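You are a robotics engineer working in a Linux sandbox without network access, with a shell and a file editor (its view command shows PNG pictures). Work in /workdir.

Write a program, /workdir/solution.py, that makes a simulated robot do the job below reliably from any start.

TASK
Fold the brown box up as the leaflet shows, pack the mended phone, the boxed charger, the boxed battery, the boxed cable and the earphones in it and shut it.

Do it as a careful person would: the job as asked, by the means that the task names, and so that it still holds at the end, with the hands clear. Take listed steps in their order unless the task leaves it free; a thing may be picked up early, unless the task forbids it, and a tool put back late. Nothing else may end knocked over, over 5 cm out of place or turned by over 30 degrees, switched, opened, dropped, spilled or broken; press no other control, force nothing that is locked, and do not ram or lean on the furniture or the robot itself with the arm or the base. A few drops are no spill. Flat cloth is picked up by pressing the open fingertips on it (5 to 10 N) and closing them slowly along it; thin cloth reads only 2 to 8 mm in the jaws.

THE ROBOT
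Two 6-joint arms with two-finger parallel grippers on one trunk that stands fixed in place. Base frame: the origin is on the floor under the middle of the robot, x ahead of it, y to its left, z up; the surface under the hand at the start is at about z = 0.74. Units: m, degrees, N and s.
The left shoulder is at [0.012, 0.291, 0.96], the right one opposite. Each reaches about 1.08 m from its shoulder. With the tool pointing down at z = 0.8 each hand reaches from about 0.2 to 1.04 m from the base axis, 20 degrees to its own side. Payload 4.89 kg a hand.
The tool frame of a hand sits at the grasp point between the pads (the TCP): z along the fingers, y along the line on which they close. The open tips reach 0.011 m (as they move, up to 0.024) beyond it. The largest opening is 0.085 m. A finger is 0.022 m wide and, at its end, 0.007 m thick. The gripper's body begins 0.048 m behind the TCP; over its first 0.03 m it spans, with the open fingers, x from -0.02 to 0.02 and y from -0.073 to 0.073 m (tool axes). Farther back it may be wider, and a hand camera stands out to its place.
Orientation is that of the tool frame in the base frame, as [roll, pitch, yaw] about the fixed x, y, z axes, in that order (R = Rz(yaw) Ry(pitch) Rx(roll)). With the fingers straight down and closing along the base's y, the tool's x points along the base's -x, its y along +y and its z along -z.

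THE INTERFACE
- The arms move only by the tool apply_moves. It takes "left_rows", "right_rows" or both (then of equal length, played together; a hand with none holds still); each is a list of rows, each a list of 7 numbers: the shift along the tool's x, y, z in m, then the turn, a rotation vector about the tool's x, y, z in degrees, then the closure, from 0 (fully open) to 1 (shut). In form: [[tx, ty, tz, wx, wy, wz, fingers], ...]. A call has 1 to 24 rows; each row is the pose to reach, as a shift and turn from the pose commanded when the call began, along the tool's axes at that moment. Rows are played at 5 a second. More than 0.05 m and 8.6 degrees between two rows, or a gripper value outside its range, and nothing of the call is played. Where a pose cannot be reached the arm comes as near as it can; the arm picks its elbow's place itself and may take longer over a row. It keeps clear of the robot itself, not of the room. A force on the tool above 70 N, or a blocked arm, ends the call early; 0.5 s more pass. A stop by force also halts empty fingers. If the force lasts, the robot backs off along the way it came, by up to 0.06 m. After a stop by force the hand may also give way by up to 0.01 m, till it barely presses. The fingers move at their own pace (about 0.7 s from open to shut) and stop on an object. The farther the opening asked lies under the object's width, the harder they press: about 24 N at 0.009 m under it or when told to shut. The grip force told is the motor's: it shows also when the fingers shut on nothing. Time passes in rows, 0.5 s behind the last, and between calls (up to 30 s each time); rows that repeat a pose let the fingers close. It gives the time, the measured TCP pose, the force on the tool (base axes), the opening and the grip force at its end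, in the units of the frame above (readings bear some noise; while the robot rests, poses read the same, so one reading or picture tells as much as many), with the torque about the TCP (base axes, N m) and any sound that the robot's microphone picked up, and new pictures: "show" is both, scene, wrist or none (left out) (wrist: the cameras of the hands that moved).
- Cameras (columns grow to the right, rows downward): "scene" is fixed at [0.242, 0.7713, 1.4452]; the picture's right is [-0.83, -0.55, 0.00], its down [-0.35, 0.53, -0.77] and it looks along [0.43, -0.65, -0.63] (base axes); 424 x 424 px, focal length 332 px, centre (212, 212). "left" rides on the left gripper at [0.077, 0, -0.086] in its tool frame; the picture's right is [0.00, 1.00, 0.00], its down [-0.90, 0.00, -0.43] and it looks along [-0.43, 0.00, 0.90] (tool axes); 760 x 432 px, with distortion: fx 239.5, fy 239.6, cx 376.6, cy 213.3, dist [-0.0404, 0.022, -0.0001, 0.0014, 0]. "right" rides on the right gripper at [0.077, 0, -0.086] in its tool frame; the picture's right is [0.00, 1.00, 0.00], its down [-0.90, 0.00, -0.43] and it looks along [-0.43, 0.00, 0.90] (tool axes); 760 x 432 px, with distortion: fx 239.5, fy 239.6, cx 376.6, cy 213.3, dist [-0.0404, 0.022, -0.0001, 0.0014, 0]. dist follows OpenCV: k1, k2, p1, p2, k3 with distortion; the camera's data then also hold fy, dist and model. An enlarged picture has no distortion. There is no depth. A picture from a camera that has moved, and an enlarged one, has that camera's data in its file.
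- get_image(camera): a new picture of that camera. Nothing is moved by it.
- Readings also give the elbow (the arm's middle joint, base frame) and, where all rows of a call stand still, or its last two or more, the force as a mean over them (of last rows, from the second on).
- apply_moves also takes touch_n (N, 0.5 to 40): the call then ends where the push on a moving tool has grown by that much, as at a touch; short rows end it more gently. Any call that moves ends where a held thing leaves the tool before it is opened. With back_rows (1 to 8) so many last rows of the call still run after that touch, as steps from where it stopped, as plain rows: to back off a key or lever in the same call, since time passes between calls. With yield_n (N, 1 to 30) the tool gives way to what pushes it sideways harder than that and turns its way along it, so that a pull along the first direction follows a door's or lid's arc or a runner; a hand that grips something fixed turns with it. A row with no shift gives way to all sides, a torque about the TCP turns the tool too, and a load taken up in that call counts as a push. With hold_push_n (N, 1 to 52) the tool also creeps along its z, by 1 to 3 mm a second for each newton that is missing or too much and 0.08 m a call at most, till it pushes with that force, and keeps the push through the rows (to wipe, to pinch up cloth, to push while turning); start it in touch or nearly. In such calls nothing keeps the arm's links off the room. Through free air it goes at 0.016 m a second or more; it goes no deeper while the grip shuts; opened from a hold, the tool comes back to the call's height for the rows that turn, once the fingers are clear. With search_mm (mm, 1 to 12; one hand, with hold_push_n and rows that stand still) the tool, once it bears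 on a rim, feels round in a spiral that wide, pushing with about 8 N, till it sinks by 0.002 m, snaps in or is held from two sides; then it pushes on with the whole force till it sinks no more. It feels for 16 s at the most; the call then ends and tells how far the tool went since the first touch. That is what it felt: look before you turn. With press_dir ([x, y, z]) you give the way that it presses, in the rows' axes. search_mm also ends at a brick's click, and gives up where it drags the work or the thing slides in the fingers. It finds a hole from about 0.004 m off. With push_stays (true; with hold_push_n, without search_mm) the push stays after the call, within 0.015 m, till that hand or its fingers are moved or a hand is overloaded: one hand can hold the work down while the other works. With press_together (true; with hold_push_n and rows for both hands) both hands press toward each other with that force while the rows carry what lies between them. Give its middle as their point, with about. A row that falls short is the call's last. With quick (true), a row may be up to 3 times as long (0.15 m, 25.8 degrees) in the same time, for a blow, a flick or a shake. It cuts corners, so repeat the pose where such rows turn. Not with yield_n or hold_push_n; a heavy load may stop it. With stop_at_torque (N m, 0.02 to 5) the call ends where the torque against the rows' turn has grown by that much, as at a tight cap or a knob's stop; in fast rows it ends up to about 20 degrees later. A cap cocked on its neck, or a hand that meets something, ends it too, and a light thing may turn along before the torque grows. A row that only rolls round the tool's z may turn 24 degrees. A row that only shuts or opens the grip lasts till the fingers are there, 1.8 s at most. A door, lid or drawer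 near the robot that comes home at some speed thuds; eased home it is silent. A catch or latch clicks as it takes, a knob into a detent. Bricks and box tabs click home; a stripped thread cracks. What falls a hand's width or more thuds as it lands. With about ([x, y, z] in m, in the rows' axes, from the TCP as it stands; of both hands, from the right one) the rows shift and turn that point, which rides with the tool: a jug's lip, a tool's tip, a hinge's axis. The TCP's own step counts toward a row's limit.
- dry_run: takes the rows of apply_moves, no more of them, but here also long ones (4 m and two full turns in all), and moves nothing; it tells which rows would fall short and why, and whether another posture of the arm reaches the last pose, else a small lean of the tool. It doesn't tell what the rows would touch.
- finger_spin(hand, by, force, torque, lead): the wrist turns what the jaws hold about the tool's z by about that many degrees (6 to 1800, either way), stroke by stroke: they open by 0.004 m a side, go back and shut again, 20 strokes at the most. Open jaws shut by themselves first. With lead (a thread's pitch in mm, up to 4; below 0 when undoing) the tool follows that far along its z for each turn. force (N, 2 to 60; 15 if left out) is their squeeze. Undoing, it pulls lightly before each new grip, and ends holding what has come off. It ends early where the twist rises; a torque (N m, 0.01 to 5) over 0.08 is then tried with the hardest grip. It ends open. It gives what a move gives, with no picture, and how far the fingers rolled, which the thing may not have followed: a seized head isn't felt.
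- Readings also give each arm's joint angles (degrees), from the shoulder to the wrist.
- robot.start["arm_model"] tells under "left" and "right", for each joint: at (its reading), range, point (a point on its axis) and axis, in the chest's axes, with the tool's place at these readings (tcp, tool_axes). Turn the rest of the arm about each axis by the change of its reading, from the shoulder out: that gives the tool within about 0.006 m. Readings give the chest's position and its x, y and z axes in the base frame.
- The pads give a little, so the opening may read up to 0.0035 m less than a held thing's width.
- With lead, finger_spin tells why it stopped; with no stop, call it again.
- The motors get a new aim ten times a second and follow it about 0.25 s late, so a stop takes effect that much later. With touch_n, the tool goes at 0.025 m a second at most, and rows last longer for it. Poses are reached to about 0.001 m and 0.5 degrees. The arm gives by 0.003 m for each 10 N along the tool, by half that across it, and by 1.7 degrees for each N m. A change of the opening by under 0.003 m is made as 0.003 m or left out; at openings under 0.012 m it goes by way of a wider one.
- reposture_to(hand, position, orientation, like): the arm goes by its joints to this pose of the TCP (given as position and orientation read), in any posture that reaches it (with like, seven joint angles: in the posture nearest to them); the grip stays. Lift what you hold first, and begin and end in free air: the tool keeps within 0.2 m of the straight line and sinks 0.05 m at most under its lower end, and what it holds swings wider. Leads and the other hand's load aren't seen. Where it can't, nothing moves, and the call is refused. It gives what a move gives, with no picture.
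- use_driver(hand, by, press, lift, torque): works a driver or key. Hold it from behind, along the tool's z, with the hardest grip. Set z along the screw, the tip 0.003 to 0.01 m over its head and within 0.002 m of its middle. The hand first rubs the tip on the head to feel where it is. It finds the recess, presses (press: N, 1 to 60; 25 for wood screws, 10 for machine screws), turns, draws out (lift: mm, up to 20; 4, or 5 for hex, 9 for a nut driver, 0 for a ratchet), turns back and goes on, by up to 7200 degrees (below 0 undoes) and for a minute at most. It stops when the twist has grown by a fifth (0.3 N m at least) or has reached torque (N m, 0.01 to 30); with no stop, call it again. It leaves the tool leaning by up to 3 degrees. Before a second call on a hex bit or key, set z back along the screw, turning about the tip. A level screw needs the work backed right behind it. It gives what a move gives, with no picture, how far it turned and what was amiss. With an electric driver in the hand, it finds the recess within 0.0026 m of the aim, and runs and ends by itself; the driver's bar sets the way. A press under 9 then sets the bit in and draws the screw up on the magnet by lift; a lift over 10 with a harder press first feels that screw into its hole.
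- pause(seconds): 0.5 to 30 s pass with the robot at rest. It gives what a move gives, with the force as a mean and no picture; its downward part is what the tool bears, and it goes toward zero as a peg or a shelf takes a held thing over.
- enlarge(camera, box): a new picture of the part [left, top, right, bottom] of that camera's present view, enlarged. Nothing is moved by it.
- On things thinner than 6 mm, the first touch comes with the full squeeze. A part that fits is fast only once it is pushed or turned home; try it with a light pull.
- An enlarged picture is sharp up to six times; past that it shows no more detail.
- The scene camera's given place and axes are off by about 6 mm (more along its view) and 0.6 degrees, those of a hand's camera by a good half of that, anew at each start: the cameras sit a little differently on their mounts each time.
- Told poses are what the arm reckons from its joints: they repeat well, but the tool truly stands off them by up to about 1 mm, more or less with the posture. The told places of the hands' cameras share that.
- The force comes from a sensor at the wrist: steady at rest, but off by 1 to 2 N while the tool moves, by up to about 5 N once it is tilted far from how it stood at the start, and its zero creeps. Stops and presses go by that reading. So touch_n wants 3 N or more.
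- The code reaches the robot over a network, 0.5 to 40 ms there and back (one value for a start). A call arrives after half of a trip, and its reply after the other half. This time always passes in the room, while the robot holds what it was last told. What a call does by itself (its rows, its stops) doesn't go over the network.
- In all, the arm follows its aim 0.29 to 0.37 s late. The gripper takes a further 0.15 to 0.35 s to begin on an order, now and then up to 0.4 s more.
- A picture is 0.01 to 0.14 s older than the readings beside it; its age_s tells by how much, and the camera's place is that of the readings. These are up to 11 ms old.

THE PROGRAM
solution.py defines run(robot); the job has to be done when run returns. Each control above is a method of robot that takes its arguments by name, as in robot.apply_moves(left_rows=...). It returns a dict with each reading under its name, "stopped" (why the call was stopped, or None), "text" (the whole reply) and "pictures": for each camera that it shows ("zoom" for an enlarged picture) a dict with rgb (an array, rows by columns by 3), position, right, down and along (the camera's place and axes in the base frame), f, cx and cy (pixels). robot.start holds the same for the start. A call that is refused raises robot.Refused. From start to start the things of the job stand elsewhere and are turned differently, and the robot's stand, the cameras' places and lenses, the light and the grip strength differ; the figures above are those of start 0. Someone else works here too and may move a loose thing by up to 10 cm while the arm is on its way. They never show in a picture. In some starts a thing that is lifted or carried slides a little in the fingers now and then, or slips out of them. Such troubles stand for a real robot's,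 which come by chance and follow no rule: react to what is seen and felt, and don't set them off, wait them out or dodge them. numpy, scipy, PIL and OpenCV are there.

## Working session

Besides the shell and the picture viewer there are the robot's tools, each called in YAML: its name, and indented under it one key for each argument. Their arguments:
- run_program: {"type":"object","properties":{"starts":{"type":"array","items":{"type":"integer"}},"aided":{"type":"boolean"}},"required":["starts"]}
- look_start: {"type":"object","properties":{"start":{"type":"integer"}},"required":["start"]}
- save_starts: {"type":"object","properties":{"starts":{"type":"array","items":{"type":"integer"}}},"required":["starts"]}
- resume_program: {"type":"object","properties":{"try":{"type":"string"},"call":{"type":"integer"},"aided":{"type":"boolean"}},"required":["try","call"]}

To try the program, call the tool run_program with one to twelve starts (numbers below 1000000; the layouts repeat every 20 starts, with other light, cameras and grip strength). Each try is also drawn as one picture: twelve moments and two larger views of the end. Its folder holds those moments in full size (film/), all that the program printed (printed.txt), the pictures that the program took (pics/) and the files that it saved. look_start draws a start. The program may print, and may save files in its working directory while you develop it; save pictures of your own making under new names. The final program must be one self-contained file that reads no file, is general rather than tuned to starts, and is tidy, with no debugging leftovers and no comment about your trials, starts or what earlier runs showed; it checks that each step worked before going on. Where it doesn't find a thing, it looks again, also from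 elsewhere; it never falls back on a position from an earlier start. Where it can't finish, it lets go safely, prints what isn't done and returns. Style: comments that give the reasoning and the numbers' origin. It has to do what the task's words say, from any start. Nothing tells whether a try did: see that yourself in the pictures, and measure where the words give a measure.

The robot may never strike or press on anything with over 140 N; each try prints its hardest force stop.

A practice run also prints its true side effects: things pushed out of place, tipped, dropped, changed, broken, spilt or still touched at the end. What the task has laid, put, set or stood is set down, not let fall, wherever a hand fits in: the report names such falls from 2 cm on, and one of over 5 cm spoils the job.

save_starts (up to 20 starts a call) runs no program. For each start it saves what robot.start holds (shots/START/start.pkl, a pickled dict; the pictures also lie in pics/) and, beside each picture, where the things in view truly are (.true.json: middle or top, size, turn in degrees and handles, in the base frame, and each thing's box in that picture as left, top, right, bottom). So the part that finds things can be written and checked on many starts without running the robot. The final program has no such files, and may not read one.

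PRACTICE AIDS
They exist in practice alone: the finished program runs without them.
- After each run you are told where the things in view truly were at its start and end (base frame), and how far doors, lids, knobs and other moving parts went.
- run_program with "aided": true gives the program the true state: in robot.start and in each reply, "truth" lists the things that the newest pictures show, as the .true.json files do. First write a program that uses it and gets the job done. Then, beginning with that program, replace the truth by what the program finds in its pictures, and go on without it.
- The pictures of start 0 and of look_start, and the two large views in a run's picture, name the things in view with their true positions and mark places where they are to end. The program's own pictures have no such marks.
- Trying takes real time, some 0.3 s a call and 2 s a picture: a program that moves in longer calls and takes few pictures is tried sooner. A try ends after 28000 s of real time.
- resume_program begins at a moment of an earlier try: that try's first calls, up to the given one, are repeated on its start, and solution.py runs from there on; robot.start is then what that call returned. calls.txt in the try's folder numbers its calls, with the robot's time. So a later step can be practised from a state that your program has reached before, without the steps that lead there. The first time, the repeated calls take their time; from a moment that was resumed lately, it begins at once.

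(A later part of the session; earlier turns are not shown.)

```bash
cd /workdir; cat src/h_steps.py
```

```text
# ---------------------------------------------------------------------------------------------- the leaflet's steps
#
# The creases spring back to about 0.6 of the angle that they were held at for some seconds, so every panel is
# bent well past its place. The blank weighs little and slides at a newton or two, so while one hand works, the
# other pins it to the bench with a fingertip.

IN_TRAY = [(u, v) for u in (-35, 0, 35) for v in (-70, -40, 40, 70)]
ON_LID = [(u, v) for u in (160, 200, 235) for v in (-70, -40, 40, 70)]


class Step:
    """One move of the leaflet, laid out in the box's frame so that either hand can make it."""
    spots = IN_TRAY        # where the other hand may pin the box
    eye, focus = (0, 0, 270), (0, 0, 0)   # from where and at which point the result is looked at
    variants = ()          # ways to hold the tool for it
    creases = ()           # the creases that it works on
    result = {}            # the crease angles to expect afterwards
    mishaps = ()           # and those of a step left half done

    def keys(self, box, variant):
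        """Poses that span the room that the working hand needs; the first is where it begins."""
        raise NotImplementedError

    def supported(self, box, room):
        return True

    def do(self, job, hand, variant):
        raise NotImplementedError

    def done(self, box):
        raise NotImplementedError


class Fold(Step):
    """Raise a flat panel by its cut edge and bend it over.

    No finger gets under card that lies on the bench. The rubber pad of an open finger is pressed against the
    edge instead, and lifts it by friction. The crease keeps about 19 degrees of that, enough for the pad to come
    in again lower down and push the panel over from behind.
    """
    first_rest = 19.0

    def __init__(self, panel, length, places, preload, peak, seconds, rest, least, spots, also=()):
        self.name, self.panel, self.length, self.lever = panel, panel, length, length
        self.preload, self.peak, self.seconds, self.least, self.spots = preload, peak, seconds, least, spots
        self.out = PANELS[panel].out
        self.variants = [(np.array([*place, 0.0]), lean(self.out, 3) @ upright(flip * self.out))
                         for place in places for flip in (1, -1)]
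        if spots is ON_LID:
            self.eye, self.focus = (170, 0, 270), (200, 0, 0)
        self.creases, self.result = [panel, *also], {panel: rest, **dict(also)}
        self.high = 0.62 * length   # the pad's tip stays this low, so that the panel's edge stays on the pad

    def pad(self, box, variant, d, z):
        """The outer finger's pad tip, d mm out from the crease and z mm over the bench."""
        crease, R = variant
        return box.pose(crease + self.out * d + Z * z, R, OPEN, pad=self.out)

    def finish(self):
        """Where the pad goes on from upright, and its way back, as (d, z)."""
        L = self.length
        if self.peak > 150:
            return [(-0.44 * L, self.high), (-0.73 * L, 0.86 * self.high), (-0.78 * L, 0.2 * L)], [
                (-0.67 * L, 0.67 * L), (28, 0.7 * L), (28, 75)]
        a = np.radians(self.peak)
        return [((self.high - 1.5) / np.tan(a) + 1.5 / np.sin(a), self.high)], [(28, 0.7 * L), (28, 75)]

    def keys(self, box, variant):
        L, (over, back) = self.length, self.finish()
        return [self.pad(box, variant, d, z)
                for d, z in [(L + 9, 75), (L + 9, 1), (L / 3, self.high), over[-1], back[0]]]

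    def supported(self, box, room):
        """The finger needs the bench under it where it comes down beside the edge."""
        return room.depth(box.world(self.variants[0][0] + self.out * (self.length + 10))) > 0.015

    def lift(self, job, hand, variant):
        rig, box, L = job.rig, job.box, self.length
        out = box.axes @ self.out
        rig.move(hand, self.pad(box, variant, L + 6, 12))
        if not rig.touch(hand, self.pad(box, variant, L + 6, -6)):
            raise Failed(f'found no bench beside the {self.panel}')
        free = rig.force(hand)
        for rows in (11, 5, 5):
            rig.push(hand, -out, self.preload, rows)
            if (rig.force(hand) - free) @ out > 0.75 * self.preload:
                break
        if abs((rig.measured(hand).p - self.pad(box, variant, L - 3, 0).p) @ out) > 0.008:
            raise Failed(f'the edge of the {self.panel} was not where it was seen')
        # Hands and fingers give by 0.35 mm/N, so a circle that much inside the edge's own keeps the preload.
        start, radius = rig.at[hand], self.lever - 0.35 * self.preload
        arc = [start._replace(p=start.p + (Z * (radius * np.sin(a) + 1.5 * (1 - np.cos(a)))
                                           - out * (radius * (1 - np.cos(a)) + 1.5 * np.sin(a))) / 1000)
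               for a in np.radians(np.linspace(0, 48, 21)[1:])]
        rig.move(hand, *arc)
        rig.move(hand, self.pad(box, variant, L + 9, 0.7 * self.lever), step=0.008)
        rig.resync(hand)

    def bend(self, job, hand, variant):
        rig, box, L = job.rig, job.box, self.length
        angle, shift = box[self.panel], 0.0
        if angle < 9:
            self.lift(job, hand, variant)
            angle = self.first_rest
        low = max(3.5, min(L * np.sin(np.radians(angle)) - 14, self.high - 8))
        rig.move(hand, self.pad(box, variant, L + 9, low), rest=2)
        free = rig.force(hand)
        if angle < 25:
            # A panel this flat is stiff against a level push, so a touch tells just where its edge is.
            if not rig.touch(hand, self.pad(box, variant, L - 16, low)):
                job.box = box.but({self.panel: 0.0})
                raise Failed(f'the {self.panel} did not come up')
            edge = self.pad(box, variant, L * np.cos(np.radians(angle)) + 0.4, low)
            shift = np.clip(1000 * (rig.measured(hand).p - edge.p) @ box.axes @ self.out, -5, 2)
            print('   shift', 1000 * (rig.measured(hand).p - edge.p) @ box.axes @ self.out)
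        way = []
        for a in np.radians(np.arange(min(angle, 80), 81, 6)):
            z = low + L * (np.sin(a) - np.sin(np.radians(angle))) - 3 * np.sin(a)
            way.append((L * np.cos(a) + 1.5 * np.sin(a) - 1.5, np.clip(z, low, self.high)))
        over, back = self.finish()
        rig.move(hand, *[self.pad(box, variant, d + shift, z) for d, z in way + over], step=0.008, rest=1)
        rig.wait(self.seconds)
        held = np.linalg.norm(rig.force(hand) - free)
        print('   held', held)
        rig.move(hand, *[self.pad(box, variant, d + shift, z) for d, z in back], step=0.012)
        # A crease bent that far pushes back with 4 N or more.
        if held < 2:
            raise Failed(f'the {self.panel} slipped off the finger')

    def do(self, job, hand, variant):
        self.bend(job, hand, variant)
        job.box = job.box.but(self.result)

    def done(self, box):
        return box[self.panel] >= self.least


class Ears(Step):
    """Sweep a side's two ears in with a shut fingertip, then set the side upright again."""

    def __init__(self, side):
        self.name, self.side = named(side, 'ears'), side
        self.ears = {named(side, 'front ear'): -1, named(side, 'back ear'): 1}
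        self.variants = [upright(jaws) for jaws in (X, -X, Y, -Y)]
        self.result = {named(side, 'side'): 89.0, **dict.fromkeys(self.ears, 86.0)}
        self.creases = list(self.result)

    def behind(self, box, R, end, angle, z):
        """The fingertip (22 by 14 mm) against the back of an ear; near its crease at last, to fit in the corner."""
        a = np.radians(angle)
        along = np.array([end * np.cos(a), -self.side * np.sin(a), 0])
        back = np.array([end * np.sin(a), self.side * np.cos(a), 0])
        return box.pose([end * 78.2, self.side * 111.5, z] + along * np.interp(angle, [30, 110], [44, 28])
                        + back * (1.5 + 11 * abs(back @ R[:, 0]) + 7 * abs(back @ R[:, 1])), R)

    def keys(self, box, R):
        return [self.behind(box, R, end, angle, z) for end in (-1, 1)
                for angle, z in ((-60, 70), (-60, 8), (30, 8), (148, 8))]

    def do(self, job, hand, R):
        rig, box = job.rig, job.box
        for ear, end in self.ears.items():
            if box[ear] < 75:
                first = max(min(box[ear], 40) - 24, -70)
                rig.move(hand, self.behind(box, R, end, first, 70), self.behind(box, R, end, first, 52))
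                if rig.touch(hand, self.behind(box, R, end, first, 8), 5, 0.005):
                    raise Failed(f'the finger came down on the {ear}')
                # The finger climbs as it goes, which lifts the ear's corner over the crease and the slot.
                sweep = [self.behind(box, R, end, angle, np.interp(angle, [35, 110], [8, 14]))
                         for angle in np.linspace(first, 148, 17)[1:]]
                if rig.play({hand: sweep}, rest=2, touch_n=8):
                    raise Failed(f'the {ear} caught on something')
                rig.wait(6)
                rig.move(hand, *[self.behind(box, R, end, angle, 14) for angle in np.linspace(148, 60, 6)[1:]],
                         self.behind(box, R, end, 60, 70))
                job.box = job.box.but({ear: self.result[ear]})
        # The ears' lower edges stop the side on the base just past upright.
        thick = 11 * abs(R[1, 0]) + 7 * abs(R[1, 1])
        above, beside, against = (box.pose([0, self.side * (v + thick), z], R) for v, z in ((129, 70), (129, 25), (108, 25)))
        rig.move(hand, above, beside)
        rig.touch(hand, against)
        rig.move(hand, beside, above)

    def done(self, box):
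        return all(box[ear] >= 75 for ear in self.ears)


class FrontWall(Fold):
    """Raise the front wall against the ears. Let go, it leans out again with its upper part upright."""
    first_rest = 13.0

    def __init__(self):
        super().__init__('front wall', 96, [(-81.5, v) for v in (0, -20, 20)], 16, 170, 5, 52.0, 40, IN_TRAY,
                         also={'wall top': 41.0, 'inner wall': 2.0})
        # Under the preload it is the two creases of the wall top that give, so the edge is lifted about them.
        self.high, self.lever = 82, 50

    def finish(self):
        """The wall stops upright against the sides; going on over it creases the wall top."""
        return ([(-8, 85), (-16, 85), (-22, 82), (-28, 76), (-32, 68), (-36, 58), (-36, 48)],
                [(-30, 100), (70, 105)])


class Roll(Step):
    """Roll the wall top and the inner wall over the ears, and press the tabs into their slots.

    Rubber does not slide on card, so the inner fingertip stays on one spot of the inner wall and goes where the
    creases take that spot. The outer finger comes down outside the front wall and backs it.
    """
    name, focus = 'inner wall', (-50, 0, 20)
    creases = ['front wall', 'wall top', 'inner wall']
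    variants = [(v, upright(flip * X)) for v in (0, -20, 20) for flip in (1, -1)]
    result = {**dict.fromkeys(creases, 90.0), **{named(s, part): 90.0 for s in (1, -1) for part in ('side', 'front ear')}}
    mishaps = [dict(zip(creases, (47.0, 55.0, 40.0)))]
    # The tabs meet the base at 69 degrees; to slide on to their slots they need the wall top to rise again.
    TUCK = [(90, 96, 30), (90, 96, 45), (90, 96, 58), (90, 88, 75), (90, 76, 95), (90, 66, 112), (90, 60, 124)]

    def finger(self, box, variant, angles, off=0):
        """The inner fingertip, which is 7 mm thick, off mm from the spot 38 mm down the inner wall."""
        v, R = variant
        bend, shift = box.but(dict(zip(self.creases, angles))).frames()['inner wall']
        spot = bend @ [-171.3, v, -off] + shift - X * np.interp(bend[0, 2], [-0.15, 0.15], [0, 7])
        return box.pose(spot, R, max(spot[0] + 84, 10) if bend[0, 2] < -0.3 else 50.0, pad=X)

    def keys(self, box, variant):
        first = self.finger(box, variant, [box[name] for name in self.creases], 16)
        return [raised(first, 0.03), first, self.finger(box, variant, self.TUCK[-1])]

    def do(self, job, hand, variant):
        rig, box, (v, R) = job.rig, job.box, variant
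        rig.sounds = ''
        first = np.array([box[name] for name in self.creases])
        raised_wall = np.array([90, min(first[1] + 11, 96), first[2] + 2])
        level = np.array([90, 96, first[2] + 10])
        way = [first, *np.linspace(first, raised_wall, 7)[1:], *np.linspace(raised_wall, level, 7)[1:]]
        rig.move(hand, self.finger(box, variant, first, 16))
        rig.move(hand, *[self.finger(box, variant, angles) for angles in way], step=0.005, rest=1)
        for angles in self.TUCK:
            if angles[2] > level[2]:
                rig.squeeze(hand, self.finger(box, variant, angles), step=0.003, rest=2)
                if VERBOSE: SAY(str(angles))
        rig.squeeze(hand, box.pose([-78, v, 20], R, 36), rest=3)
        over = box.pose([-78, v, 62], R)
        rig.move(hand, over._replace(w=36.0), raised(over, 0.01), over, rest=2)
        if VERBOSE: SAY('over')
        if not rig.touch(hand, raised(over, -0.02), 5, 0.003):
            raise Failed('the wall top was not under the finger')
        rig.push(hand, -Z, 23, 9)
        print('   heard', rig.sounds, box.local(rig.measured(hand).p)[2] - tip_length(0))
        rig.move(hand, raised(over, 0.02))
        job.box = box.but(self.result)

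    def done(self, box):
        return box['front wall'] > 83 and box['wall top'] + box['inner wall'] > 160


def on_lid(back_wall, lid, along, inward):
    """A point `along` mm out from the lid's crease and `inward` mm off its middle plane, at these crease angles."""
    a = np.radians([back_wall, back_wall + lid, back_wall + lid + 90])
    return [81.5, 0, CARD / 2] + np.array([np.cos(a), 0 * a, np.sin(a)]) @ [45.3, along, inward]


class BackWall(Step):
    """Stand the back wall up, by a wing. It sinks back half way, which leaves the tray open for packing."""
    name, eye, focus = 'back wall', (0, 0, 320), (60, 0, 30)
    variants = [(side, flip) for side in (-1, 1) for flip in (1, -1)]
    creases, result = ['back wall'], {'back wall': 42.0}

    def pinch(self, box, variant, angle, w, back=0, lid=3):
        """The jaws on the wing; the tool pitches with the lid but lags it, to keep the hand high over the tray."""
        side, flip = variant
        slope = np.clip(90 - box[named(side, 'wing')], -10, 28)
        R = turn(Y, -angle - lid) @ lean(side * Y, slope) @ turn(Y, 5 + 20 * angle / 90) @ upright(flip * Y)
        a = np.radians(slope)
        point = on_lid(angle, lid, 70, 34 * np.cos(a)) + side * Y * (107 + 34 * np.sin(a)) - R[:, 2] * back
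        return Pose(box.world(point), box.axes @ R, w)

    def keys(self, box, variant):
        first = box['back wall']
        return [self.pinch(box, variant, *key)
                for key in ((first, 32, 70, 0), (first, 32, 0, 0), (45, 0), (87, 0), (48, 32, 70, 0))]

    def do(self, job, hand, variant):
        rig, box, first = job.rig, job.box, job.box['back wall']
        rig.move(hand, self.pinch(box, variant, first, 32, 40, 0))
        if rig.touch(hand, self.pinch(box, variant, first, 32, 0, 0), 5, 0.005):
            raise Failed('the fingers met the wing on their way round it')
        rig.grip(hand, 0)
        if rig.width(hand) < 0.8:
            raise Failed('the fingers missed the wing')
        # The lid leads by 3 degrees, so that it is the back wall's crease that gives and not the lid's.
        rig.move(hand, *[self.pinch(box, variant, angle, 0) for angle in np.linspace(first, 87, 16)[1:]])
        rig.wait(7)
        rig.move(hand, *[self.pinch(box, variant, angle, 0, lid=0) for angle in np.linspace(87, 48, 8)[1:]])
        rig.grip(hand, 32)
        rig.move(hand, self.pinch(box, variant, 48, 32, 70, 0))
        job.box = box.but(self.result)

    def done(self, box):
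        return box['back wall'] > 30


class Shut(Step):
    """Both hands press the wings in and carry the lid over by them; then a fingertip presses it home.

    The box has no catch. The wings, which were bent only so far that they still spring outward, hold the lid
    down by rubbing on the sides; for that very reason both have to be held in until they are inside.
    """
    name, spots, eye, focus = 'lid', None, (0, 170, 270), (0, 0, 40)
    variants = [(side, one, two) for side in (1, -1) for one in (1, -1) for two in (1, -1)]
    creases = ['back wall', 'lid', 'left wing', 'right wing']
    result = {'back wall': 90.0, 'lid': 90.5, 'flap': 92.0,
              **{named(s, part): 90.0 for s in (1, -1) for part in ('wing', 'back ear')}}
    mishaps = [{**result, 'lid': 68.0}]

    @staticmethod
    def both(box, variant, back_wall, lid, v, up=0):
        """The rear corner of each hand's outer pad on its wing, v mm from the box's middle, hands leaning out."""
        side, *flips = variant
        return {hand: box.pose(on_lid(back_wall, lid, 118, 14) + [-11, s * v, up],
                               lean(s * Y, 40) @ upright(flip * Y), OPEN, pad=s * Y)
                for hand, s, flip in zip(HANDS, (side, -side), flips)}

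    def keys(self, box, variant):
        first = box['back wall'], box['lid']
        return [self.both(box, variant, *key) for key in (
            (*first, 145, 80), (*first, 145), (*first, 104), (90, 0, 104), (90, 70, 104), (90, 70, 150, 60))]

    def carry(self, job, variant):
        rig, box = job.rig, job.box
        first = box['back wall'], box['lid']

        def go(keys, step, **options):
            poses = [self.both(box, variant, *key) for key in keys]
            stopped = rig.play({hand: [pair[hand] for pair in poses] for hand in HANDS}, step, **options)
            if stopped:
                raise Failed(f'the lid could not be carried over: {stopped}')

        go([(*first, 145, 30)], 0.04)
        go([(*first, 145)], 0.005, touch_n=5)
        go([(*first, 104)], 0.005, rest=1)
        if box['back wall'] < 85:
            go([(angle, 0, 104) for angle in np.linspace(first[0], 90, 8)[1:]], 0.01)
        go([(90, angle, 104) for angle in np.linspace(max(first[1], 0), 70, 17)[1:]], 0.01, rest=2)
        go([(90, 70, 125)], 0.005, rest=1)
        go([(90, 70, 150, 60)], 0.04)

    @staticmethod
    def press(box, R, lid):
        return box.pose(on_lid(90, lid, 125, -CARD / 2), R)

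    def done(self, box):
        return box['lid'] > 87 and box['back wall'] > 85


def leaflet():
    """The steps up to packing, stage by stage; within a stage the order is free.

    Edge preloads are about the least at which the pad does not slip: more for a shorter lever.
    """
    # The sides must rest a little short of upright, or their ears scrape over the base and catch in its slots.
    sides = [Fold(named(s, 'side'), 45, [(u, s * 111.5) for u in (0, -35, 35)], 13, 170, 2.3, 88.0, 80, IN_TRAY,
                  also={named(s, 'front ear'): -39.0, named(s, 'back ear'): -39.0}) for s in (-1, 1)]
    wings = [Fold(named(s, 'wing'), 35, [(u, s * 107) for u in (212, 192, 232)], 14, 112, 7, 58.0, 48, ON_LID)
             for s in (-1, 1)]
    # The flap must rest 7 degrees past square, or it lands on the front wall instead of passing inside it.
    flap = Fold('flap', 36.7, [(280.3, v) for v in (0, -25, 25, -55, 55)], 16, 170, 14, 101.0, 98.5, ON_LID)
    return [sides, [Ears(1), Ears(-1)], [FrontWall()], [Roll()], wings + [flap], [BackWall()]]
```

```bash
cd /workdir; cat src/i_plan.py
```

```text
# ---------------------------------------------------------------------------------------------- planning

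Plan = namedtuple('Plan', 'score hand variant pin')   # pin: the other hand's spot and tool axes in the box's frame
ENOUGH = 0.03   # gaps wider than this are all equally good, m

PIN_AXES = [(slope, lean(heading(way), slope) @ upright(heading(way + spin)))
            for slope in (25, 38, 50) for way in range(0, 360, 45) for spin in (90, -90, 0, 180)]


def pinning(box, pin, z=CARD + 4):
    (u, v), R = pin
    return box.pose([u, v, z], R)


class Planner:
    """Chooses hands, tool attitudes, routes and places for the box that keep clear of everything."""

    def __init__(self, arms, room):
        self.arms, self.room, self.pins = arms, room, {}

    def check(self, hand, poses, clutter=True):
        """The hulls, and each pose's margin to the arm's limits and the room; below zero is of no use."""
        balls, margin = self.arms[hand].hull(poses)
        return balls, np.minimum(margin, self.room.gap(balls, clutter))

    def follow(self, hand, poses, clutter=True):
        """The same for poses to be gone through without letting go: one margin for all."""
        balls, margin = self.check(hand, poses, clutter)
        rolls = self.arms[hand].roll(np.array([q.p for q in poses]), np.array([q.R for q in poses]))
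        return balls, margin.min() if len(poses) < 2 or abs(np.diff(rolls)).max() < 170 else -1.0

    @staticmethod
    def card_gap(balls, *boxes):
        """Each pose's gap between the hand and the panels that stand up."""
        rim = np.vstack([box.rim() for box in boxes])
        standing = cKDTree(np.vstack([rim[rim[:, 2] > TABLE + 0.012], [0, 0, -1]]))
        return (standing.query(balls[..., Arm.HAND, :])[0] - Arm.RADII[Arm.HAND]).min(-1) - CARD / 2000

    def pin_choices(self, step, box):
        """The pinning poses that clear the box's own walls, most upright first. They hold wherever the box is."""
        key = (step.name, tuple(round(box[name] / 20) for name in PANELS))
        if key not in self.pins:
            pins = [(slope, (spot, R)) for slope, R in PIN_AXES for spot in step.spots]
            balls = self.arms['left'].hull([pinning(box, pin) for _, pin in pins])[0]
            gap = self.card_gap(balls, box, box.but(step.result))
            self.pins[key] = [(slope, pin) for (slope, pin), fits in zip(pins, gap > 0.006) if fits]
        return self.pins[key]

    def plan(self, step, box, pinned=None, first=False):
        """The best way to make a step, or None. pinned is the hand and the pin that are in place already."""
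        if not step.supported(box, self.room):
            return None
        if step.spots is None:
            return self.plan_both(step, box)
        options = []
        for hand, (rank, variant) in itertools.product(HANDS, enumerate(step.variants)):
            balls, margin = self.follow(hand, step.keys(box, variant))
            if margin > 0:
                options.append((min(margin, ENOUGH) - 0.001 * rank, hand, variant, balls))
        options.sort(key=lambda option: -option[0])
        best, usable = None, {}
        for score, hand, variant, balls in options:
            other = OTHER[hand]
            if best and score + 0.008 * bool(pinned and pinned[0] == other) <= best.score:
                continue
            if other not in usable:
                choices = list(self.pin_choices(step, box))
                if pinned and pinned[0] == other and pinned[1][0] in step.spots:
                    choices.append((-5, pinned[1]))
                hulls, margins = self.check(other, [pinning(box, pin) for _, pin in choices])
                above = self.check(other, [pinning(box, pin, 75) for _, pin in choices])[1]
                fits = np.flatnonzero(np.minimum(margins, above) > 0)
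                usable[other] = [choices[k] for k in fits], hulls[fits], np.minimum(margins, above)[fits]
            choices, hulls, margins = usable[other]
            if not choices:
                continue
            apart = np.full(len(choices), np.inf)
            for radius in np.unique(Arm.RADII.round(2)):
                alike = Arm.RADII.round(2) == radius
                near = cKDTree(balls[:, alike].reshape(-1, 3)).query(hulls[:, 6:], distance_upper_bound=0.16)[0]
                apart = np.minimum(apart, (near - Arm.RADII[6:]).min(1) - Arm.RADII[alike].max())
            margins = np.minimum(margins, apart - 0.004)
            scores = np.minimum(margins, score) - 0.00025 * (np.array([slope for slope, _ in choices]) - 25)
            k = np.argmax(np.where(margins > 0, scores + 0.01 * np.minimum(margins, 0.06), -1))
            if margins[k] > 0 and (best is None or scores[k] > best.score):
                best = Plan(scores[k], hand, variant, choices[k][1])
                if first and best.score > 0.008:
                    break
        return best

    def plan_both(self, step, box):
        best = None
        for rank, variant in enumerate(step.variants):
            keys = step.keys(box, variant)
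            (left, one), (right, two) = (self.follow(hand, [key[hand] for key in keys]) for hand in HANDS)
            margin = min(one, two, gaps(left, Arm.RADII, right, Arm.RADII).min(), ENOUGH)
            if margin > 0 and (best is None or margin - 0.001 * rank > best.score):
                best = Plan(margin - 0.001 * rank, None, variant, None)
        return best

    def route(self, hand, a, b, others, box, clutter=True):
        """Poses from a to b that keep clear of the room, the other arm and the box, or None."""
        arm = self.arms[hand]

        def margins(poses):
            balls, margin = self.check(hand, poses, clutter)
            return np.min([margin, gaps(balls, Arm.RADII, others, Arm.RADII), self.card_gap(balls, box)], 0)

        needed = min(0.012, *(margins([a, b]) - 0.004))
        rest = self.rest(hand, box)
        for vias in ([], [rest]):
            for height in (0, TABLE + 0.14, TABLE + 0.2, TABLE + 0.27):
                stops = [a] + [raised(q, height - q.p[2]) if q.p[2] < height else q for q in [a, *vias, b]] + [b]
                path = [pose for one, two in zip(stops, stops[1:]) if one is not two for pose in arm.line(one, two)]
                if margins(path).min() >= needed:
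                    return path
        return None

    def rest(self, hand, box):
        """Where a hand waits: high, drawn in and away from the box."""
        arm = self.arms[hand]
        poses = [Pose(arm.base + 0.4 * heading(way) + Z * 0.08, upright(heading(way + 90)), OPEN)
                 for way in range(-40, 41, 10)]
        away = np.array([np.linalg.norm((q.p - box.world([40, 0, 0]))[:2]) for q in poses])
        return poses[np.argmax(np.minimum(away, 0.4) + 10 * np.minimum(self.check(hand, poses)[1], ENOUGH)
                               - 0.002 * abs(np.arange(-4, 5) - 2 * arm.inward))]

    def viewpoints(self, hand, others, box, eye, target, points, roll, leeway, taken=()):
        """Camera poses near eye that look at the target: first those that show most points, at about that roll,
        and that lie 0.1 m or more from the places already taken.
        """
        arm = self.arms[hand]
        home = unit((arm.base - eye) * [1, 1, 0])
        asides = [home * k for k in (0, 0.06, 0.13, 0.22, 0.32)] + [np.cross(Z, home) * k for k in (-0.07, 0.07)]
        options = [(aside, aimed(eye + aside, target, heading(way))) for aside in asides for way in range(0, 360, 30)]
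        balls, margins = self.check(hand, [pose for _, pose in options])
        margins = np.min([margins, gaps(balls, Arm.RADII, others, Arm.RADII), self.card_gap(balls, box)], 0)
        scored = []
        for (aside, pose), margin in zip(options, margins):
            if margin > 0.012:
                lens = pose.p + pose.R @ CAMERA
                rays = unit(points - lens)
                x, y, z = (rays @ pose.R @ CAMERA_AXES).T
                # The picture's limits and the open fingers in it, as slopes off the camera's axis.
                shown = (abs(x) < 1.4 * z) & (y > -0.83 * z) & (y < np.where(abs(x) < 0.3 * z, 0.55, 0.12) * z)
                ahead = rays @ (others - lens).T
                beside = np.sum((others - lens) ** 2, 1) - ahead ** 2
                shown &= ~((beside < Arm.RADII ** 2) & (ahead > 0)).any(1)
                cost = 1.5 * np.linalg.norm(aside) + abs(arm.roll(pose.p, pose.R) - roll) / leeway
                cost += sum(10 * max(0, 0.1 - np.linalg.norm(lens - place)) for place in taken)
                scored.append((shown.mean() - cost, pose))
        return [pose for _, pose in sorted(scored, key=lambda entry: -entry[0])]

    def pressing(self, step, box):
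        """The hand and the tool's axes, in the box's frame, for pressing the lid home."""
        options = [(hand, R, min(self.follow(hand, [step.press(box, R, lid) for lid in (45, 90)])[1], ENOUGH)
                    - slope / 3000) for hand in HANDS for slope, R in [(0, upright(X)), (0, upright(Y))] + PIN_AXES[:32]
                   if R[0, 2] >= -0.01]
        return max(options, key=lambda option: option[2])[:2]

    def workable(self, step, box, quick=False):
        """Whether a step can be made with 8 mm to spare; the quick test leaves the pinning hand out."""
        if quick and step.spots is not None:
            return step.supported(box, self.room) and any(
                self.follow(hand, step.keys(box, variant))[1] > 0.01 for hand in HANDS for variant in step.variants)
        plan = self.plan(step, box, first=True)
        return plan is not None and plan.score > 0.008

    def all_workable(self, box, steps, order=None):
        """The same for steps made one after the other. What fails moves to the front of order, for the next test."""
        states = list(itertools.accumulate((step.result for step in steps), Box.but, initial=box))
        order = order or list(range(len(steps)))
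        for quick in (True, False):
            for k in order:
                if not self.workable(steps[k], states[k], quick):
                    order.insert(0, order.pop(order.index(k)))
                    return False
        return True

    def relocation(self, box, steps, reach):
        """The nearest place at which all these steps can be made, and how to get the box there; or None.

        By an upright side the box can be turned as well. A flat blank follows dragging fingertips, but not round.
        """
        by_side = max(box['left side'], box['right side']) > 75
        middle = box.world([68, 0, 0])
        shifts = np.arange(-0.24, 0.241, 0.02)
        tries = sorted((np.hypot(dx, dy) + abs(spin) * 0.002, dx, dy, spin)
                       for dx in shifts for dy in shifts for spin in (range(-120, 121, 10) if by_side else [0]))
        order = list(range(len(steps)))
        for _, dx, dy, spin in itertools.takewhile(lambda entry: entry[0] <= reach, tries[1:]):
            x, y, _ = centre = middle + [dx, dy, 0] - 0.068 * heading(box['yaw'] + spin)
            goal = box.but({'x': x, 'y': y, 'yaw': box['yaw'] + spin})
            if self.room.depth(centre) > 0.11 and self.room.box_gap(goal) > 0.015 \
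                    and self.all_workable(goal, steps, order):
                found = self.slide(box, goal, by_side)
                if found:
                    return goal, *found, by_side
        return None

    def slide(self, box, goal, by_side):
        """A hand and its poses to slide the box to the goal, or None."""
        floor = min(0.008, self.room.box_gap(box) - 0.004)

        def between(a, b):
            start, end = a.world([68, 0, 0]), b.world([68, 0, 0])
            count = 2 + int(np.linalg.norm(end - start) / 0.015 + abs(b['yaw'] - a['yaw']) / 4)
            for k in np.linspace(0, 1, count)[1:]:
                yaw = a['yaw'] + k * (b['yaw'] - a['yaw'])
                x, y, _ = start + k * (end - start) - 0.068 * heading(yaw)
                yield a.but({'x': x, 'y': y, 'yaw': yaw})

        if by_side:
            holds = [(slope, ([0, side * 111.5, 22], lean(X, slope) @ upright(flip * Y), 0.0))
                     for side in (1, -1) for flip in (1, -1) for slope in (0, 25, -25) if box[named(side, 'side')] > 75]
        else:
            holds = [(0, ([68, 0, CARD], upright(jaws), OPEN)) for jaws in (X, -X, Y, -Y)]
        half = box.but({key: (box[key] + goal[key]) / 2 for key in ('x', 'y', 'yaw')})
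        detours = [half.but({'x': half['x'] + far * h[0], 'y': half['y'] + far * h[1]})
                   for far in (0.05, 0.1) for h in map(heading, range(0, 360, 45))]
        for stops in [[box, goal]] + [[box, via, goal] for via in detours]:
            way = [box] + [place for a, b in zip(stops, stops[1:]) for place in between(a, b)]
            if min(map(self.room.box_gap, way)) < floor:
                continue
            best = None
            for hand, (slope, hold) in itertools.product(HANDS, holds):
                poses = [place.pose(*hold) for place in way]
                margin = self.follow(hand, [raised(poses[0], 0.06), *poses, raised(poses[-1], 0.06)])[1]
                score = min(margin, ENOUGH) - abs(slope) / 3000
                if margin > 0.003 and (best is None or score > best[0]):
                    best = (score, hand, poses)
            if best:
                return best[1:]
        return None
```

```bash
cd /workdir; cat src/k_job.py; cat dev/hook.py; cat dev/r2.py dev/x2.py
```

```text
# ---------------------------------------------------------------------------------------------- the job

class Job:
    """Looks, plans, acts and checks, step by step."""

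    def __init__(self, robot):
        self.rig = Rig(robot)
        self.planner = Planner(self.rig.arms, Bench())
        self.box = Box.flat(0.6, 0, 0)   # only the middle of the first search
        self.pinned = None               # the hand that pins the box down, and how
        self.seen_by = None              # the hand whose camera has seen the box since it was pinned

    # ---- getting about

    def way(self, hand, goal, clutter=True):
        return self.planner.route(hand, self.rig.at[hand], goal, self.rig.balls(OTHER[hand]), self.box, clutter)

    def travel(self, hand, goal, clutter=True):
        path = self.way(hand, goal, clutter)
        if path is None:
            raise Failed(f'there is no free way for the {hand} hand')
        self.rig.move(hand, *path, rest=1)

    def park(self, hand):
        if self.pinned and self.pinned[0] == hand:
            self.rise(hand)
        rest = self.planner.rest(hand, self.box)
        if np.linalg.norm(rest.p - self.rig.at[hand].p) > 0.08:
            self.travel(hand, rest)

    def rise(self, hand):
        """Let go of whatever card the hand has and go straight up until the fingertips are over the walls."""
        rig = self.rig
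        if self.pinned and self.pinned[0] == hand:
            self.pinned = None
        elif 0.5 < rig.width(hand) < 20 and rig.at[hand].w < rig.width(hand):
            rig.grip(hand, 32)
        low = TABLE + 0.105 - rig.at[hand].p[2]
        if low > 0:
            rig.play({hand: [raised(rig.at[hand], low)]}, 0.015, rest=1)
        rig.resync(hand)

    def look(self, hand, eye, target, points, roll=None, views=()):
        """A picture of the points from near eye, but not from where the given views were taken."""
        rig = self.rig
        rolling = (rig.arms[hand].roll(*rig.at[hand][:2]), 1500) if roll is None else (roll, 150)
        for pose in self.planner.viewpoints(hand, rig.balls(OTHER[hand]), self.box, eye, target, points, *rolling,
                                            [view.place[0] for view in views])[:12]:
            path = self.way(hand, pose)
            if path:
                rig.move(hand, *path, rest=1)
                return rig.view(hand)
        raise Failed(f'the {hand} hand finds no place to look from')

    # ---- the first look round

    def find_blank(self):
        """Search the start pictures for the blank, then new ones from wherever the hands can look."""
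        rig = self.rig
        views = [rig.view(camera, picture) for camera, picture in rig.robot.start['pictures'].items()]
        for hand, way in ((None, 0), ('left', 30), ('right', -30), ('left', -10), ('right', 10)):
            if hand:
                target = rig.arms[hand].base * [1, 1, 0] + 0.6 * heading(way) + Z * TABLE
                views += [self.look(hand, target - 0.25 * heading(way) + 0.4 * Z, target, target[None])]
                self.park(hand)
                views += [rig.view('scene')]
            guesses = search_box(views, self.box, 0.6, range(0, 360, 5))
            box, _ = max((fit_box(views, guess) for guess in guesses), key=lambda fit: fit[1])
            box, share = fit_box(views, box, calibrate=True)
            if share > 0.6:
                self.box = box
                return views
        raise Failed('the flat box was not found')

    def locate(self, views, box, creases=()):
        """The box fitted to the views; if it is not where it was, it is searched for in a hand's breadth round it."""
        fits = [fit_box(views, box, creases)]
        if fits[0][1] < 0.7:
            fits += [fit_box(views, guess, creases)
                     for guess in search_box(views, box, 0.16, box['yaw'] + np.arange(-45, 46, 5))]
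        return max(fits, key=lambda fit: fit[1])

    def calibrate(self, hand):
        """Find the error of a hand camera's mount: turned about, it shifts the blank the other way."""
        for _ in range(3):
            middle, rim = self.box.world([50, 0, 0]), self.box.rim()
            home = unit((self.rig.arms[hand].base - middle) * [1, 1, 0])
            views = [self.look(hand, middle + back * home + height * Z, middle, rim, roll)
                     for back, height, roll in ((0.16, 0.33, 0), (0.03, 0.29, 110), (0.03, 0.29, -110))]
            self.box = self.locate(views[-1:], self.box)[0]
            for _ in range(2):
                self.box = fit_box(views, self.box, calibrate=True)[0]
            # Had the blank been moved between the pictures, each would put it somewhere else.
            singles = [fit_box([view], self.box) for view in views]
            if all(share > 0.6 and moved(box, self.box) < 0.002 for box, share in singles):
                return views
            self.rig.mounts[hand] = np.zeros(6)
        raise Failed(f'the pictures of the {hand} camera do not agree')

    def look_beyond(self, hand, bearing):
        """Two pictures 4 cm apart of what stands behind or beside the blank; shut fingers hide less of it."""
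        middle = self.box.world([50, 0, 0])
        home = unit((self.rig.arms[hand].base - middle) * [1, 1, 0])
        eye, back = middle + 0.18 * home + 0.33 * Z, turn(Z, bearing) @ home
        pair = []
        for shift in np.outer((-0.02, 0.02), np.cross(Z, back)):
            self.travel(hand, aimed(eye + shift, eye + shift - 0.38 * back - 0.33 * Z, back)._replace(w=0.0))
            self.rig.wait(1)
            pair.append(self.rig.view(hand))
        return pair

    def survey(self):
        """Find the blank, set the hand cameras right on it, and map what the arms have to keep clear of."""
        views = self.find_blank()
        pairs = [self.look_beyond('left', bearing) for bearing in (0, 45)]
        views += [pair[0] for pair in pairs] + self.calibrate('left')
        self.park('left')
        self.planner.room = Room(views, pairs, self.box)
        views += self.calibrate('right')
        mat = self.planner.room.mat
        views += [self.look('right', (mat.mean(0) + self.box.world([0, 0, 0])) / 2 + 0.36 * Z, mat.mean(0), mat)]
        self.park('right')
        self.planner.room = Room(views + [self.rig.view('scene')], pairs, self.box)


    # ---- folding

    def inspect(self, hand, step, before=None):
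        """Look where the box lies. After a try at the step, with the box as it was before, read its creases too.

        One silhouette fits a panel at more than one angle, so the creases take two viewpoints.
        """
        creases = step.creases if before else []
        wanted = np.isin(RIM_PANEL, [list(PANELS).index(name) for name in step.creases])
        points = np.vstack([self.box.rim()[::4], self.box.rim()[wanted], self.box.but(step.result).rim()[wanted]])
        for up in (0, 70, 150):
            views, box = [], self.box
            for aside in ([-60, -40], [60, 40]) if before else ([-up, 0],):
                views.append(self.look(hand, box.world(np.add(step.eye, [*aside, up])), box.world(step.focus),
                                       points, views=views))
            box, share = self.locate(views, box, creases)
            if before:
                starts = [{name: state[name] for name in creases}
                          for state in (self.box, before, step.result, *step.mishaps)]
                box, share = self.locate(views, read_creases(views, box.but(starts[0]), creases, starts), creases)
            if share > 0.6:
                self.box = box
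                return
        raise Failed('the box is not to be seen')

    def pin(self, hand, pin):
        """Press a fingertip on the box. 30 N holds it against the edge preloads, which are up to 16 N."""
        rig = self.rig
        self.travel(hand, pinning(self.box, pin, 75))
        rig.touch(hand, pinning(self.box, pin, 14), 5, 0.005) or rig.touch(hand, pinning(self.box, pin, -3))
        if rig.measured(hand).p[2] > pinning(self.box, pin, 14).p[2]:
            raise Failed('the finger that was to hold the box came down on something else')
        rig.push(hand, -Z, 30, 12)
        self.pinned = hand, pin

    def attempt(self, step, plan):
        """One try at a step: pin the box, have the working hand look for itself, and go."""
        hand, other = plan.hand, OTHER[plan.hand]
        if not (self.pinned and self.pinned[0] == other and self.pinned[1] is plan.pin):
            self.park(hand)
            if self.pinned:
                self.rise(other)
            self.pin(other, plan.pin)
            self.seen_by = None
        if self.seen_by != hand:
            before = self.box
            self.inspect(hand, step)
            if moved(before, self.box) > 0.008:
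                raise Failed('the box has been moved')
        self.travel(hand, step.keys(self.box, plan.variant)[0])
        step.do(self, hand, plan.variant)

    def make(self, stage, later):
        """Make the steps of a stage, the one with most room first, each until a picture shows it done."""
        todo, tries = list(stage), 0
        while todo:
            plans = [(self.planner.plan(step, self.box, self.pinned), step) for step in todo]
            plan, step = max(plans, key=lambda entry: entry[0].score if entry[0] else -1)
            tries += 1
            if tries > 5:
                raise Failed(f'the {step.name} would not fold')
            if plan is None or (plan.score < 0.004 and tries == 1):
                self.relocate(todo, later)
                continue
            before = self.box
            try:
                self.attempt(step, plan)
            except Failed as trouble:
                print(f'{step.name}: {trouble}')
                for hand in HANDS:
                    self.rise(hand)
                self.park(OTHER[plan.hand])
            self.inspect(plan.hand, step, before)
            self.seen_by = plan.hand
            if step.done(self.box):
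                todo.remove(step)
                tries = 0

    def relocate(self, steps, later):
        """Slide the box to where there is room for these steps, and if possible for the later ones too."""
        rig = self.rig
        for hand in HANDS:
            self.park(hand)
        found = self.planner.relocation(self.box, steps + later, 0.12) or self.planner.relocation(self.box, steps, 0.5)
        if found is None:
            return
        hand, poses, by_side = found[1:]
        self.travel(hand, raised(poses[0], 0.06)._replace(w=40.0 if by_side else OPEN))
        if by_side:
            if rig.touch(hand, poses[0]._replace(w=40.0), 5, 0.005):
                self.rise(hand)
            else:
                rig.grip(hand, 0)
                rig.play({hand: poses[1:]}, 0.008, rest=2)
                self.box = found[0]
                rig.grip(hand, 40)
        else:
            rig.touch(hand, raised(poses[0], -0.008), 4, 0.004)
            start = rig.at[hand]
            rig.play({hand: [start]}, rest=5, hold_push_n=12)
            start = rig.at[hand]
            rig.play({hand: [pose._replace(p=pose.p + Z * (start.p - pose.p)[2]) for pose in poses[1:]]},
                     0.005, rest=3, hold_push_n=12)
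            self.box = found[0]
        self.rise(hand)
        self.inspect(hand, steps[0])
        self.seen_by = hand

    def fold(self):
        stages, shut = leaflet(), Shut()
        for index, stage in enumerate(stages):
            self.make(stage, [step for steps in stages[index + 1:] for step in steps] + [shut])
        # Where both hands can shut the box, either can also pack it; and it is best moved while it is empty.
        if not self.planner.workable(shut, self.box):
            self.relocate([shut], [])
        for hand in HANDS:
            self.park(hand)

    # ---- shutting

    def shut(self):
        rig, step = self.rig, Shut()
        for _ in range(5):
            before = self.box
            if self.box['lid'] < 55:
                plan = self.planner.plan(step, self.box)
                if plan is None:
                    self.relocate([step], [])
                    continue
                try:
                    for hand, pose in step.keys(self.box, plan.variant)[0].items():
                        self.travel(hand, pose)
                    step.carry(self, plan.variant)
                    self.box = self.box.but(step.mishaps[0])
                except Failed as trouble:
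                    print(f'lid: {trouble}')
                for hand in HANDS:
                    self.park(hand)
            else:
                hand, R = self.planner.pressing(step, self.box)
                first = self.box['lid'] - 14
                self.travel(hand, step.press(self.box, R, first))
                rig.play({hand: [step.press(self.box, R, lid) for lid in np.linspace(first, 91.5, 12)[1:]]},
                         rest=2, touch_n=15)
                rig.wait(7)
                self.rise(hand)
                self.box = self.box.but(step.result)
            hand = self.planner.pressing(step, self.box)[0]
            self.inspect(hand, step, before)
            self.park(hand)
            if step.done(self.box):
                return
        raise Failed('the lid does not stay shut')


# ---- dev hook
import pickle, time as _t
LOG=[]; T={}
def true_box():
    b=T['brown box']; C=np.array(b['centre'][:2]); A=[];B=[]
    for n,t in T.items():
        k={'left side':(0,111.5),'right side':(0,-111.5),'front wall':(-81.5,0),'back wall':(81.5,0)}.get(n[10:])
        if k and 'pivot' in t and t['stamp']==b['stamp']: A.append(k); B.append(t['pivot'][:2])
    A=np.array(A+[(0,0)])/1000; B=np.array(B+[C]); a=A-A.mean(0); c=B-B.mean(0)
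    th=np.degrees(np.arctan2((a[:,0]*c[:,1]-a[:,1]*c[:,0]).sum(),(a*c).sum())) if len(A)>2 else b['yaw']+90
    C=B.mean(0)-turn(Z,th)[:2,:2]@A.mean(0); box=Box.flat(C[0],C[1],th)
    for n,t in T.items():
        k=n[10:].replace('lid wing','wing').replace('lid flap','flap')
        if 'now' in t and k in PANELS: box[k]=t['now']
    return box
_note,_view=Rig.note,Rig.view
def note(self,reply):
    if reply.get('pictures'):
        for t in reply.get('truth') or []: T[t['name']]=dict(t,stamp=len(LOG))
    if reply.get('stopped') and 'as was asked' not in reply['stopped']: print('   stop',reply['t'],reply['stopped'][:150])
    return _note(self,reply)
def view(self,camera,picture=None):
    if picture is None: picture=self.note(self.robot.get_image(camera=camera))['pictures'][camera]
    elif not T: note(self,self.robot.start)
    p=dict(picture); p['rgb']=cv2.imencode('.png',np.ascontiguousarray(p['rgb']))[1].tobytes()
    import traceback
    LOG.append(dict(camera=camera,picture=p,at={h:tuple(a) for h,a in self.at.items()},truth=dict(T),t=self.readings['t'],mounts={k:v.copy() for k,v in self.mounts.items()},
        box=dict(JOB[0].box),by=[f.name for f in traceback.extract_stack()[-6:-1]]))
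    return _view(self,camera,picture)
Rig.note,Rig.view=note,view
JOB=[]; _init=Job.__init__
def init(self,robot): _init(self,robot); JOB.append(self)
Job.__init__=init
def short(n): return ''.join(w[0] for w in n.split())
def report(job,tag,keys=()):
    s=f"{job.rig.readings['t']:.0f} {tag}"
    if 'brown box' in T:
        tb=true_box(); b=job.box
        s+=f" err={np.round(tb.local(b.world([0,0,0]))[:2],1).tolist()},{wrap(b['yaw']-tb['yaw']):.1f} "+' '.join(f"{short(k)}={b[k]:.0f}/{tb[k]:.0f}" for k in PANELS if k in keys or abs(b[k]-tb[k])>6)
    else: s+=' '+' '.join(f"{short(k)}={job.box[k]:.0f}" for k in keys)
    print(s)
def save(): pickle.dump(LOG,open('log.pkl','wb'))
_inspect,_attempt,_reloc,_survey=Job.inspect,Job.attempt,Job.relocate,Job.survey
def inspect(self,hand,step,before=None):
    _inspect(self,hand,step,before)
    if before or VERBOSE: report(self,f"  {'after' if before else 'before'} {hand[0]}",step.creases if before else ())
def attempt(self,step,plan):
    print(f"{self.rig.readings['t']:.0f} {step.name} by {plan.hand} score {plan.score*1000:.0f} pin {plan.pin[0]} {np.degrees(np.arccos(-plan.pin[1][2,2])):.0f}"); _attempt(self,step,plan)
def relocate(self,steps,later):
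    b=self.box; t=_t.process_time(); _reloc(self,steps,later); report(self,f"relocated {np.round(1000*(self.box.world([68,0,0])-b.world([68,0,0])))[:2]} {self.box['yaw']-b['yaw']:.0f} cpu {_t.process_time()-t:.0f}")
def survey(self):
    _survey(self); R=self.planner.room; report(self,f"survey front {R.front[0][:2].round(2)} {R.front[1]:.3f} wall {R.wall[1]:.3f} tall {R.tall.n}")
    pickle.dump((self.rig.mounts,R.front,R.wall,R.mat,R.tall.data.astype('f4'),np.packbits(R.free<0),R.grid.corner),open('room.pkl','wb'))
Job.inspect,Job.attempt,Job.relocate,Job.survey=inspect,attempt,relocate,survey
VERBOSE=0
def resume(robot,cams=('scene','left','right')):
    job=Job(robot)
    for c in cams: job.rig.view(c)
    for t in T.values(): t['stamp']=0
    job.box=true_box(); return job
def say(job,hand,tag,keys=(),pic=True):
    rig=job.rig
    if pic: rig.view(hand)
    tb=true_box(); m=rig.measured(hand); tip=job.box.local(m.p+m.R[:,2]*tip_length(m.w)/1000)
    print(tag,'tip',tip.round(1),'F',(rig.force(hand)@job.box.axes).round(1),f'w{rig.width(hand):.1f}',' '.join(f'{short(k)}={tb[k]:.1f}' for k in keys))
def padsay(job,h,out,K):
    rig=job.rig; box=job.box
    def s(tag):
        rig.view(h); tb=true_box(); m=rig.measured(h); sg=np.sign(m.R[:,1]@(box.axes@out))
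        tip=box.local(m.p+m.R@[0,sg*m.w/2000,tip_length(m.w)/1000])
        print(tag,'pad',tip.round(1),'F',(rig.force(h)@box.axes).round(1),f'w{rig.width(h):.1f}',' '.join(f'{short(k)}={tb[k]:.1f}' for k in K),'box',box.local(tb.world([0,0,0]))[:2].round(1),f"{tb['yaw']-box['yaw']:.1f}")
    return s
def run(robot):
    job=Job(robot)
    try:
        job.survey()
        m=job.planner.room.mat.mean(0)
        for h,roll,H in (('right',0,0.25),('left',90,0.25)):
            try: job.look(h,m+Z*H,m,job.planner.room.mat,roll); job.park(h)
            except Failed as e: print(e)
        job.fold(); job.shut()
    except Failed as e: print('FAILED',e)
    finally: save()
def run(robot):
    global SAY,VERBOSE
    job=resume(robot); rig=job.rig; st=Roll(); h='right'; box=job.box; R=box.axes.T@rig.at[h].R
    var=min(st.variants,key=lambda v:angle_between(v[1],R)); K=['front wall','wall top','inner wall']
    SAY=padsay(job,h,X,K); VERBOSE=1
    rig.move(h,st.keys(box,var)[0],rest=2); st.do(job,h,var); SAY('end')
```

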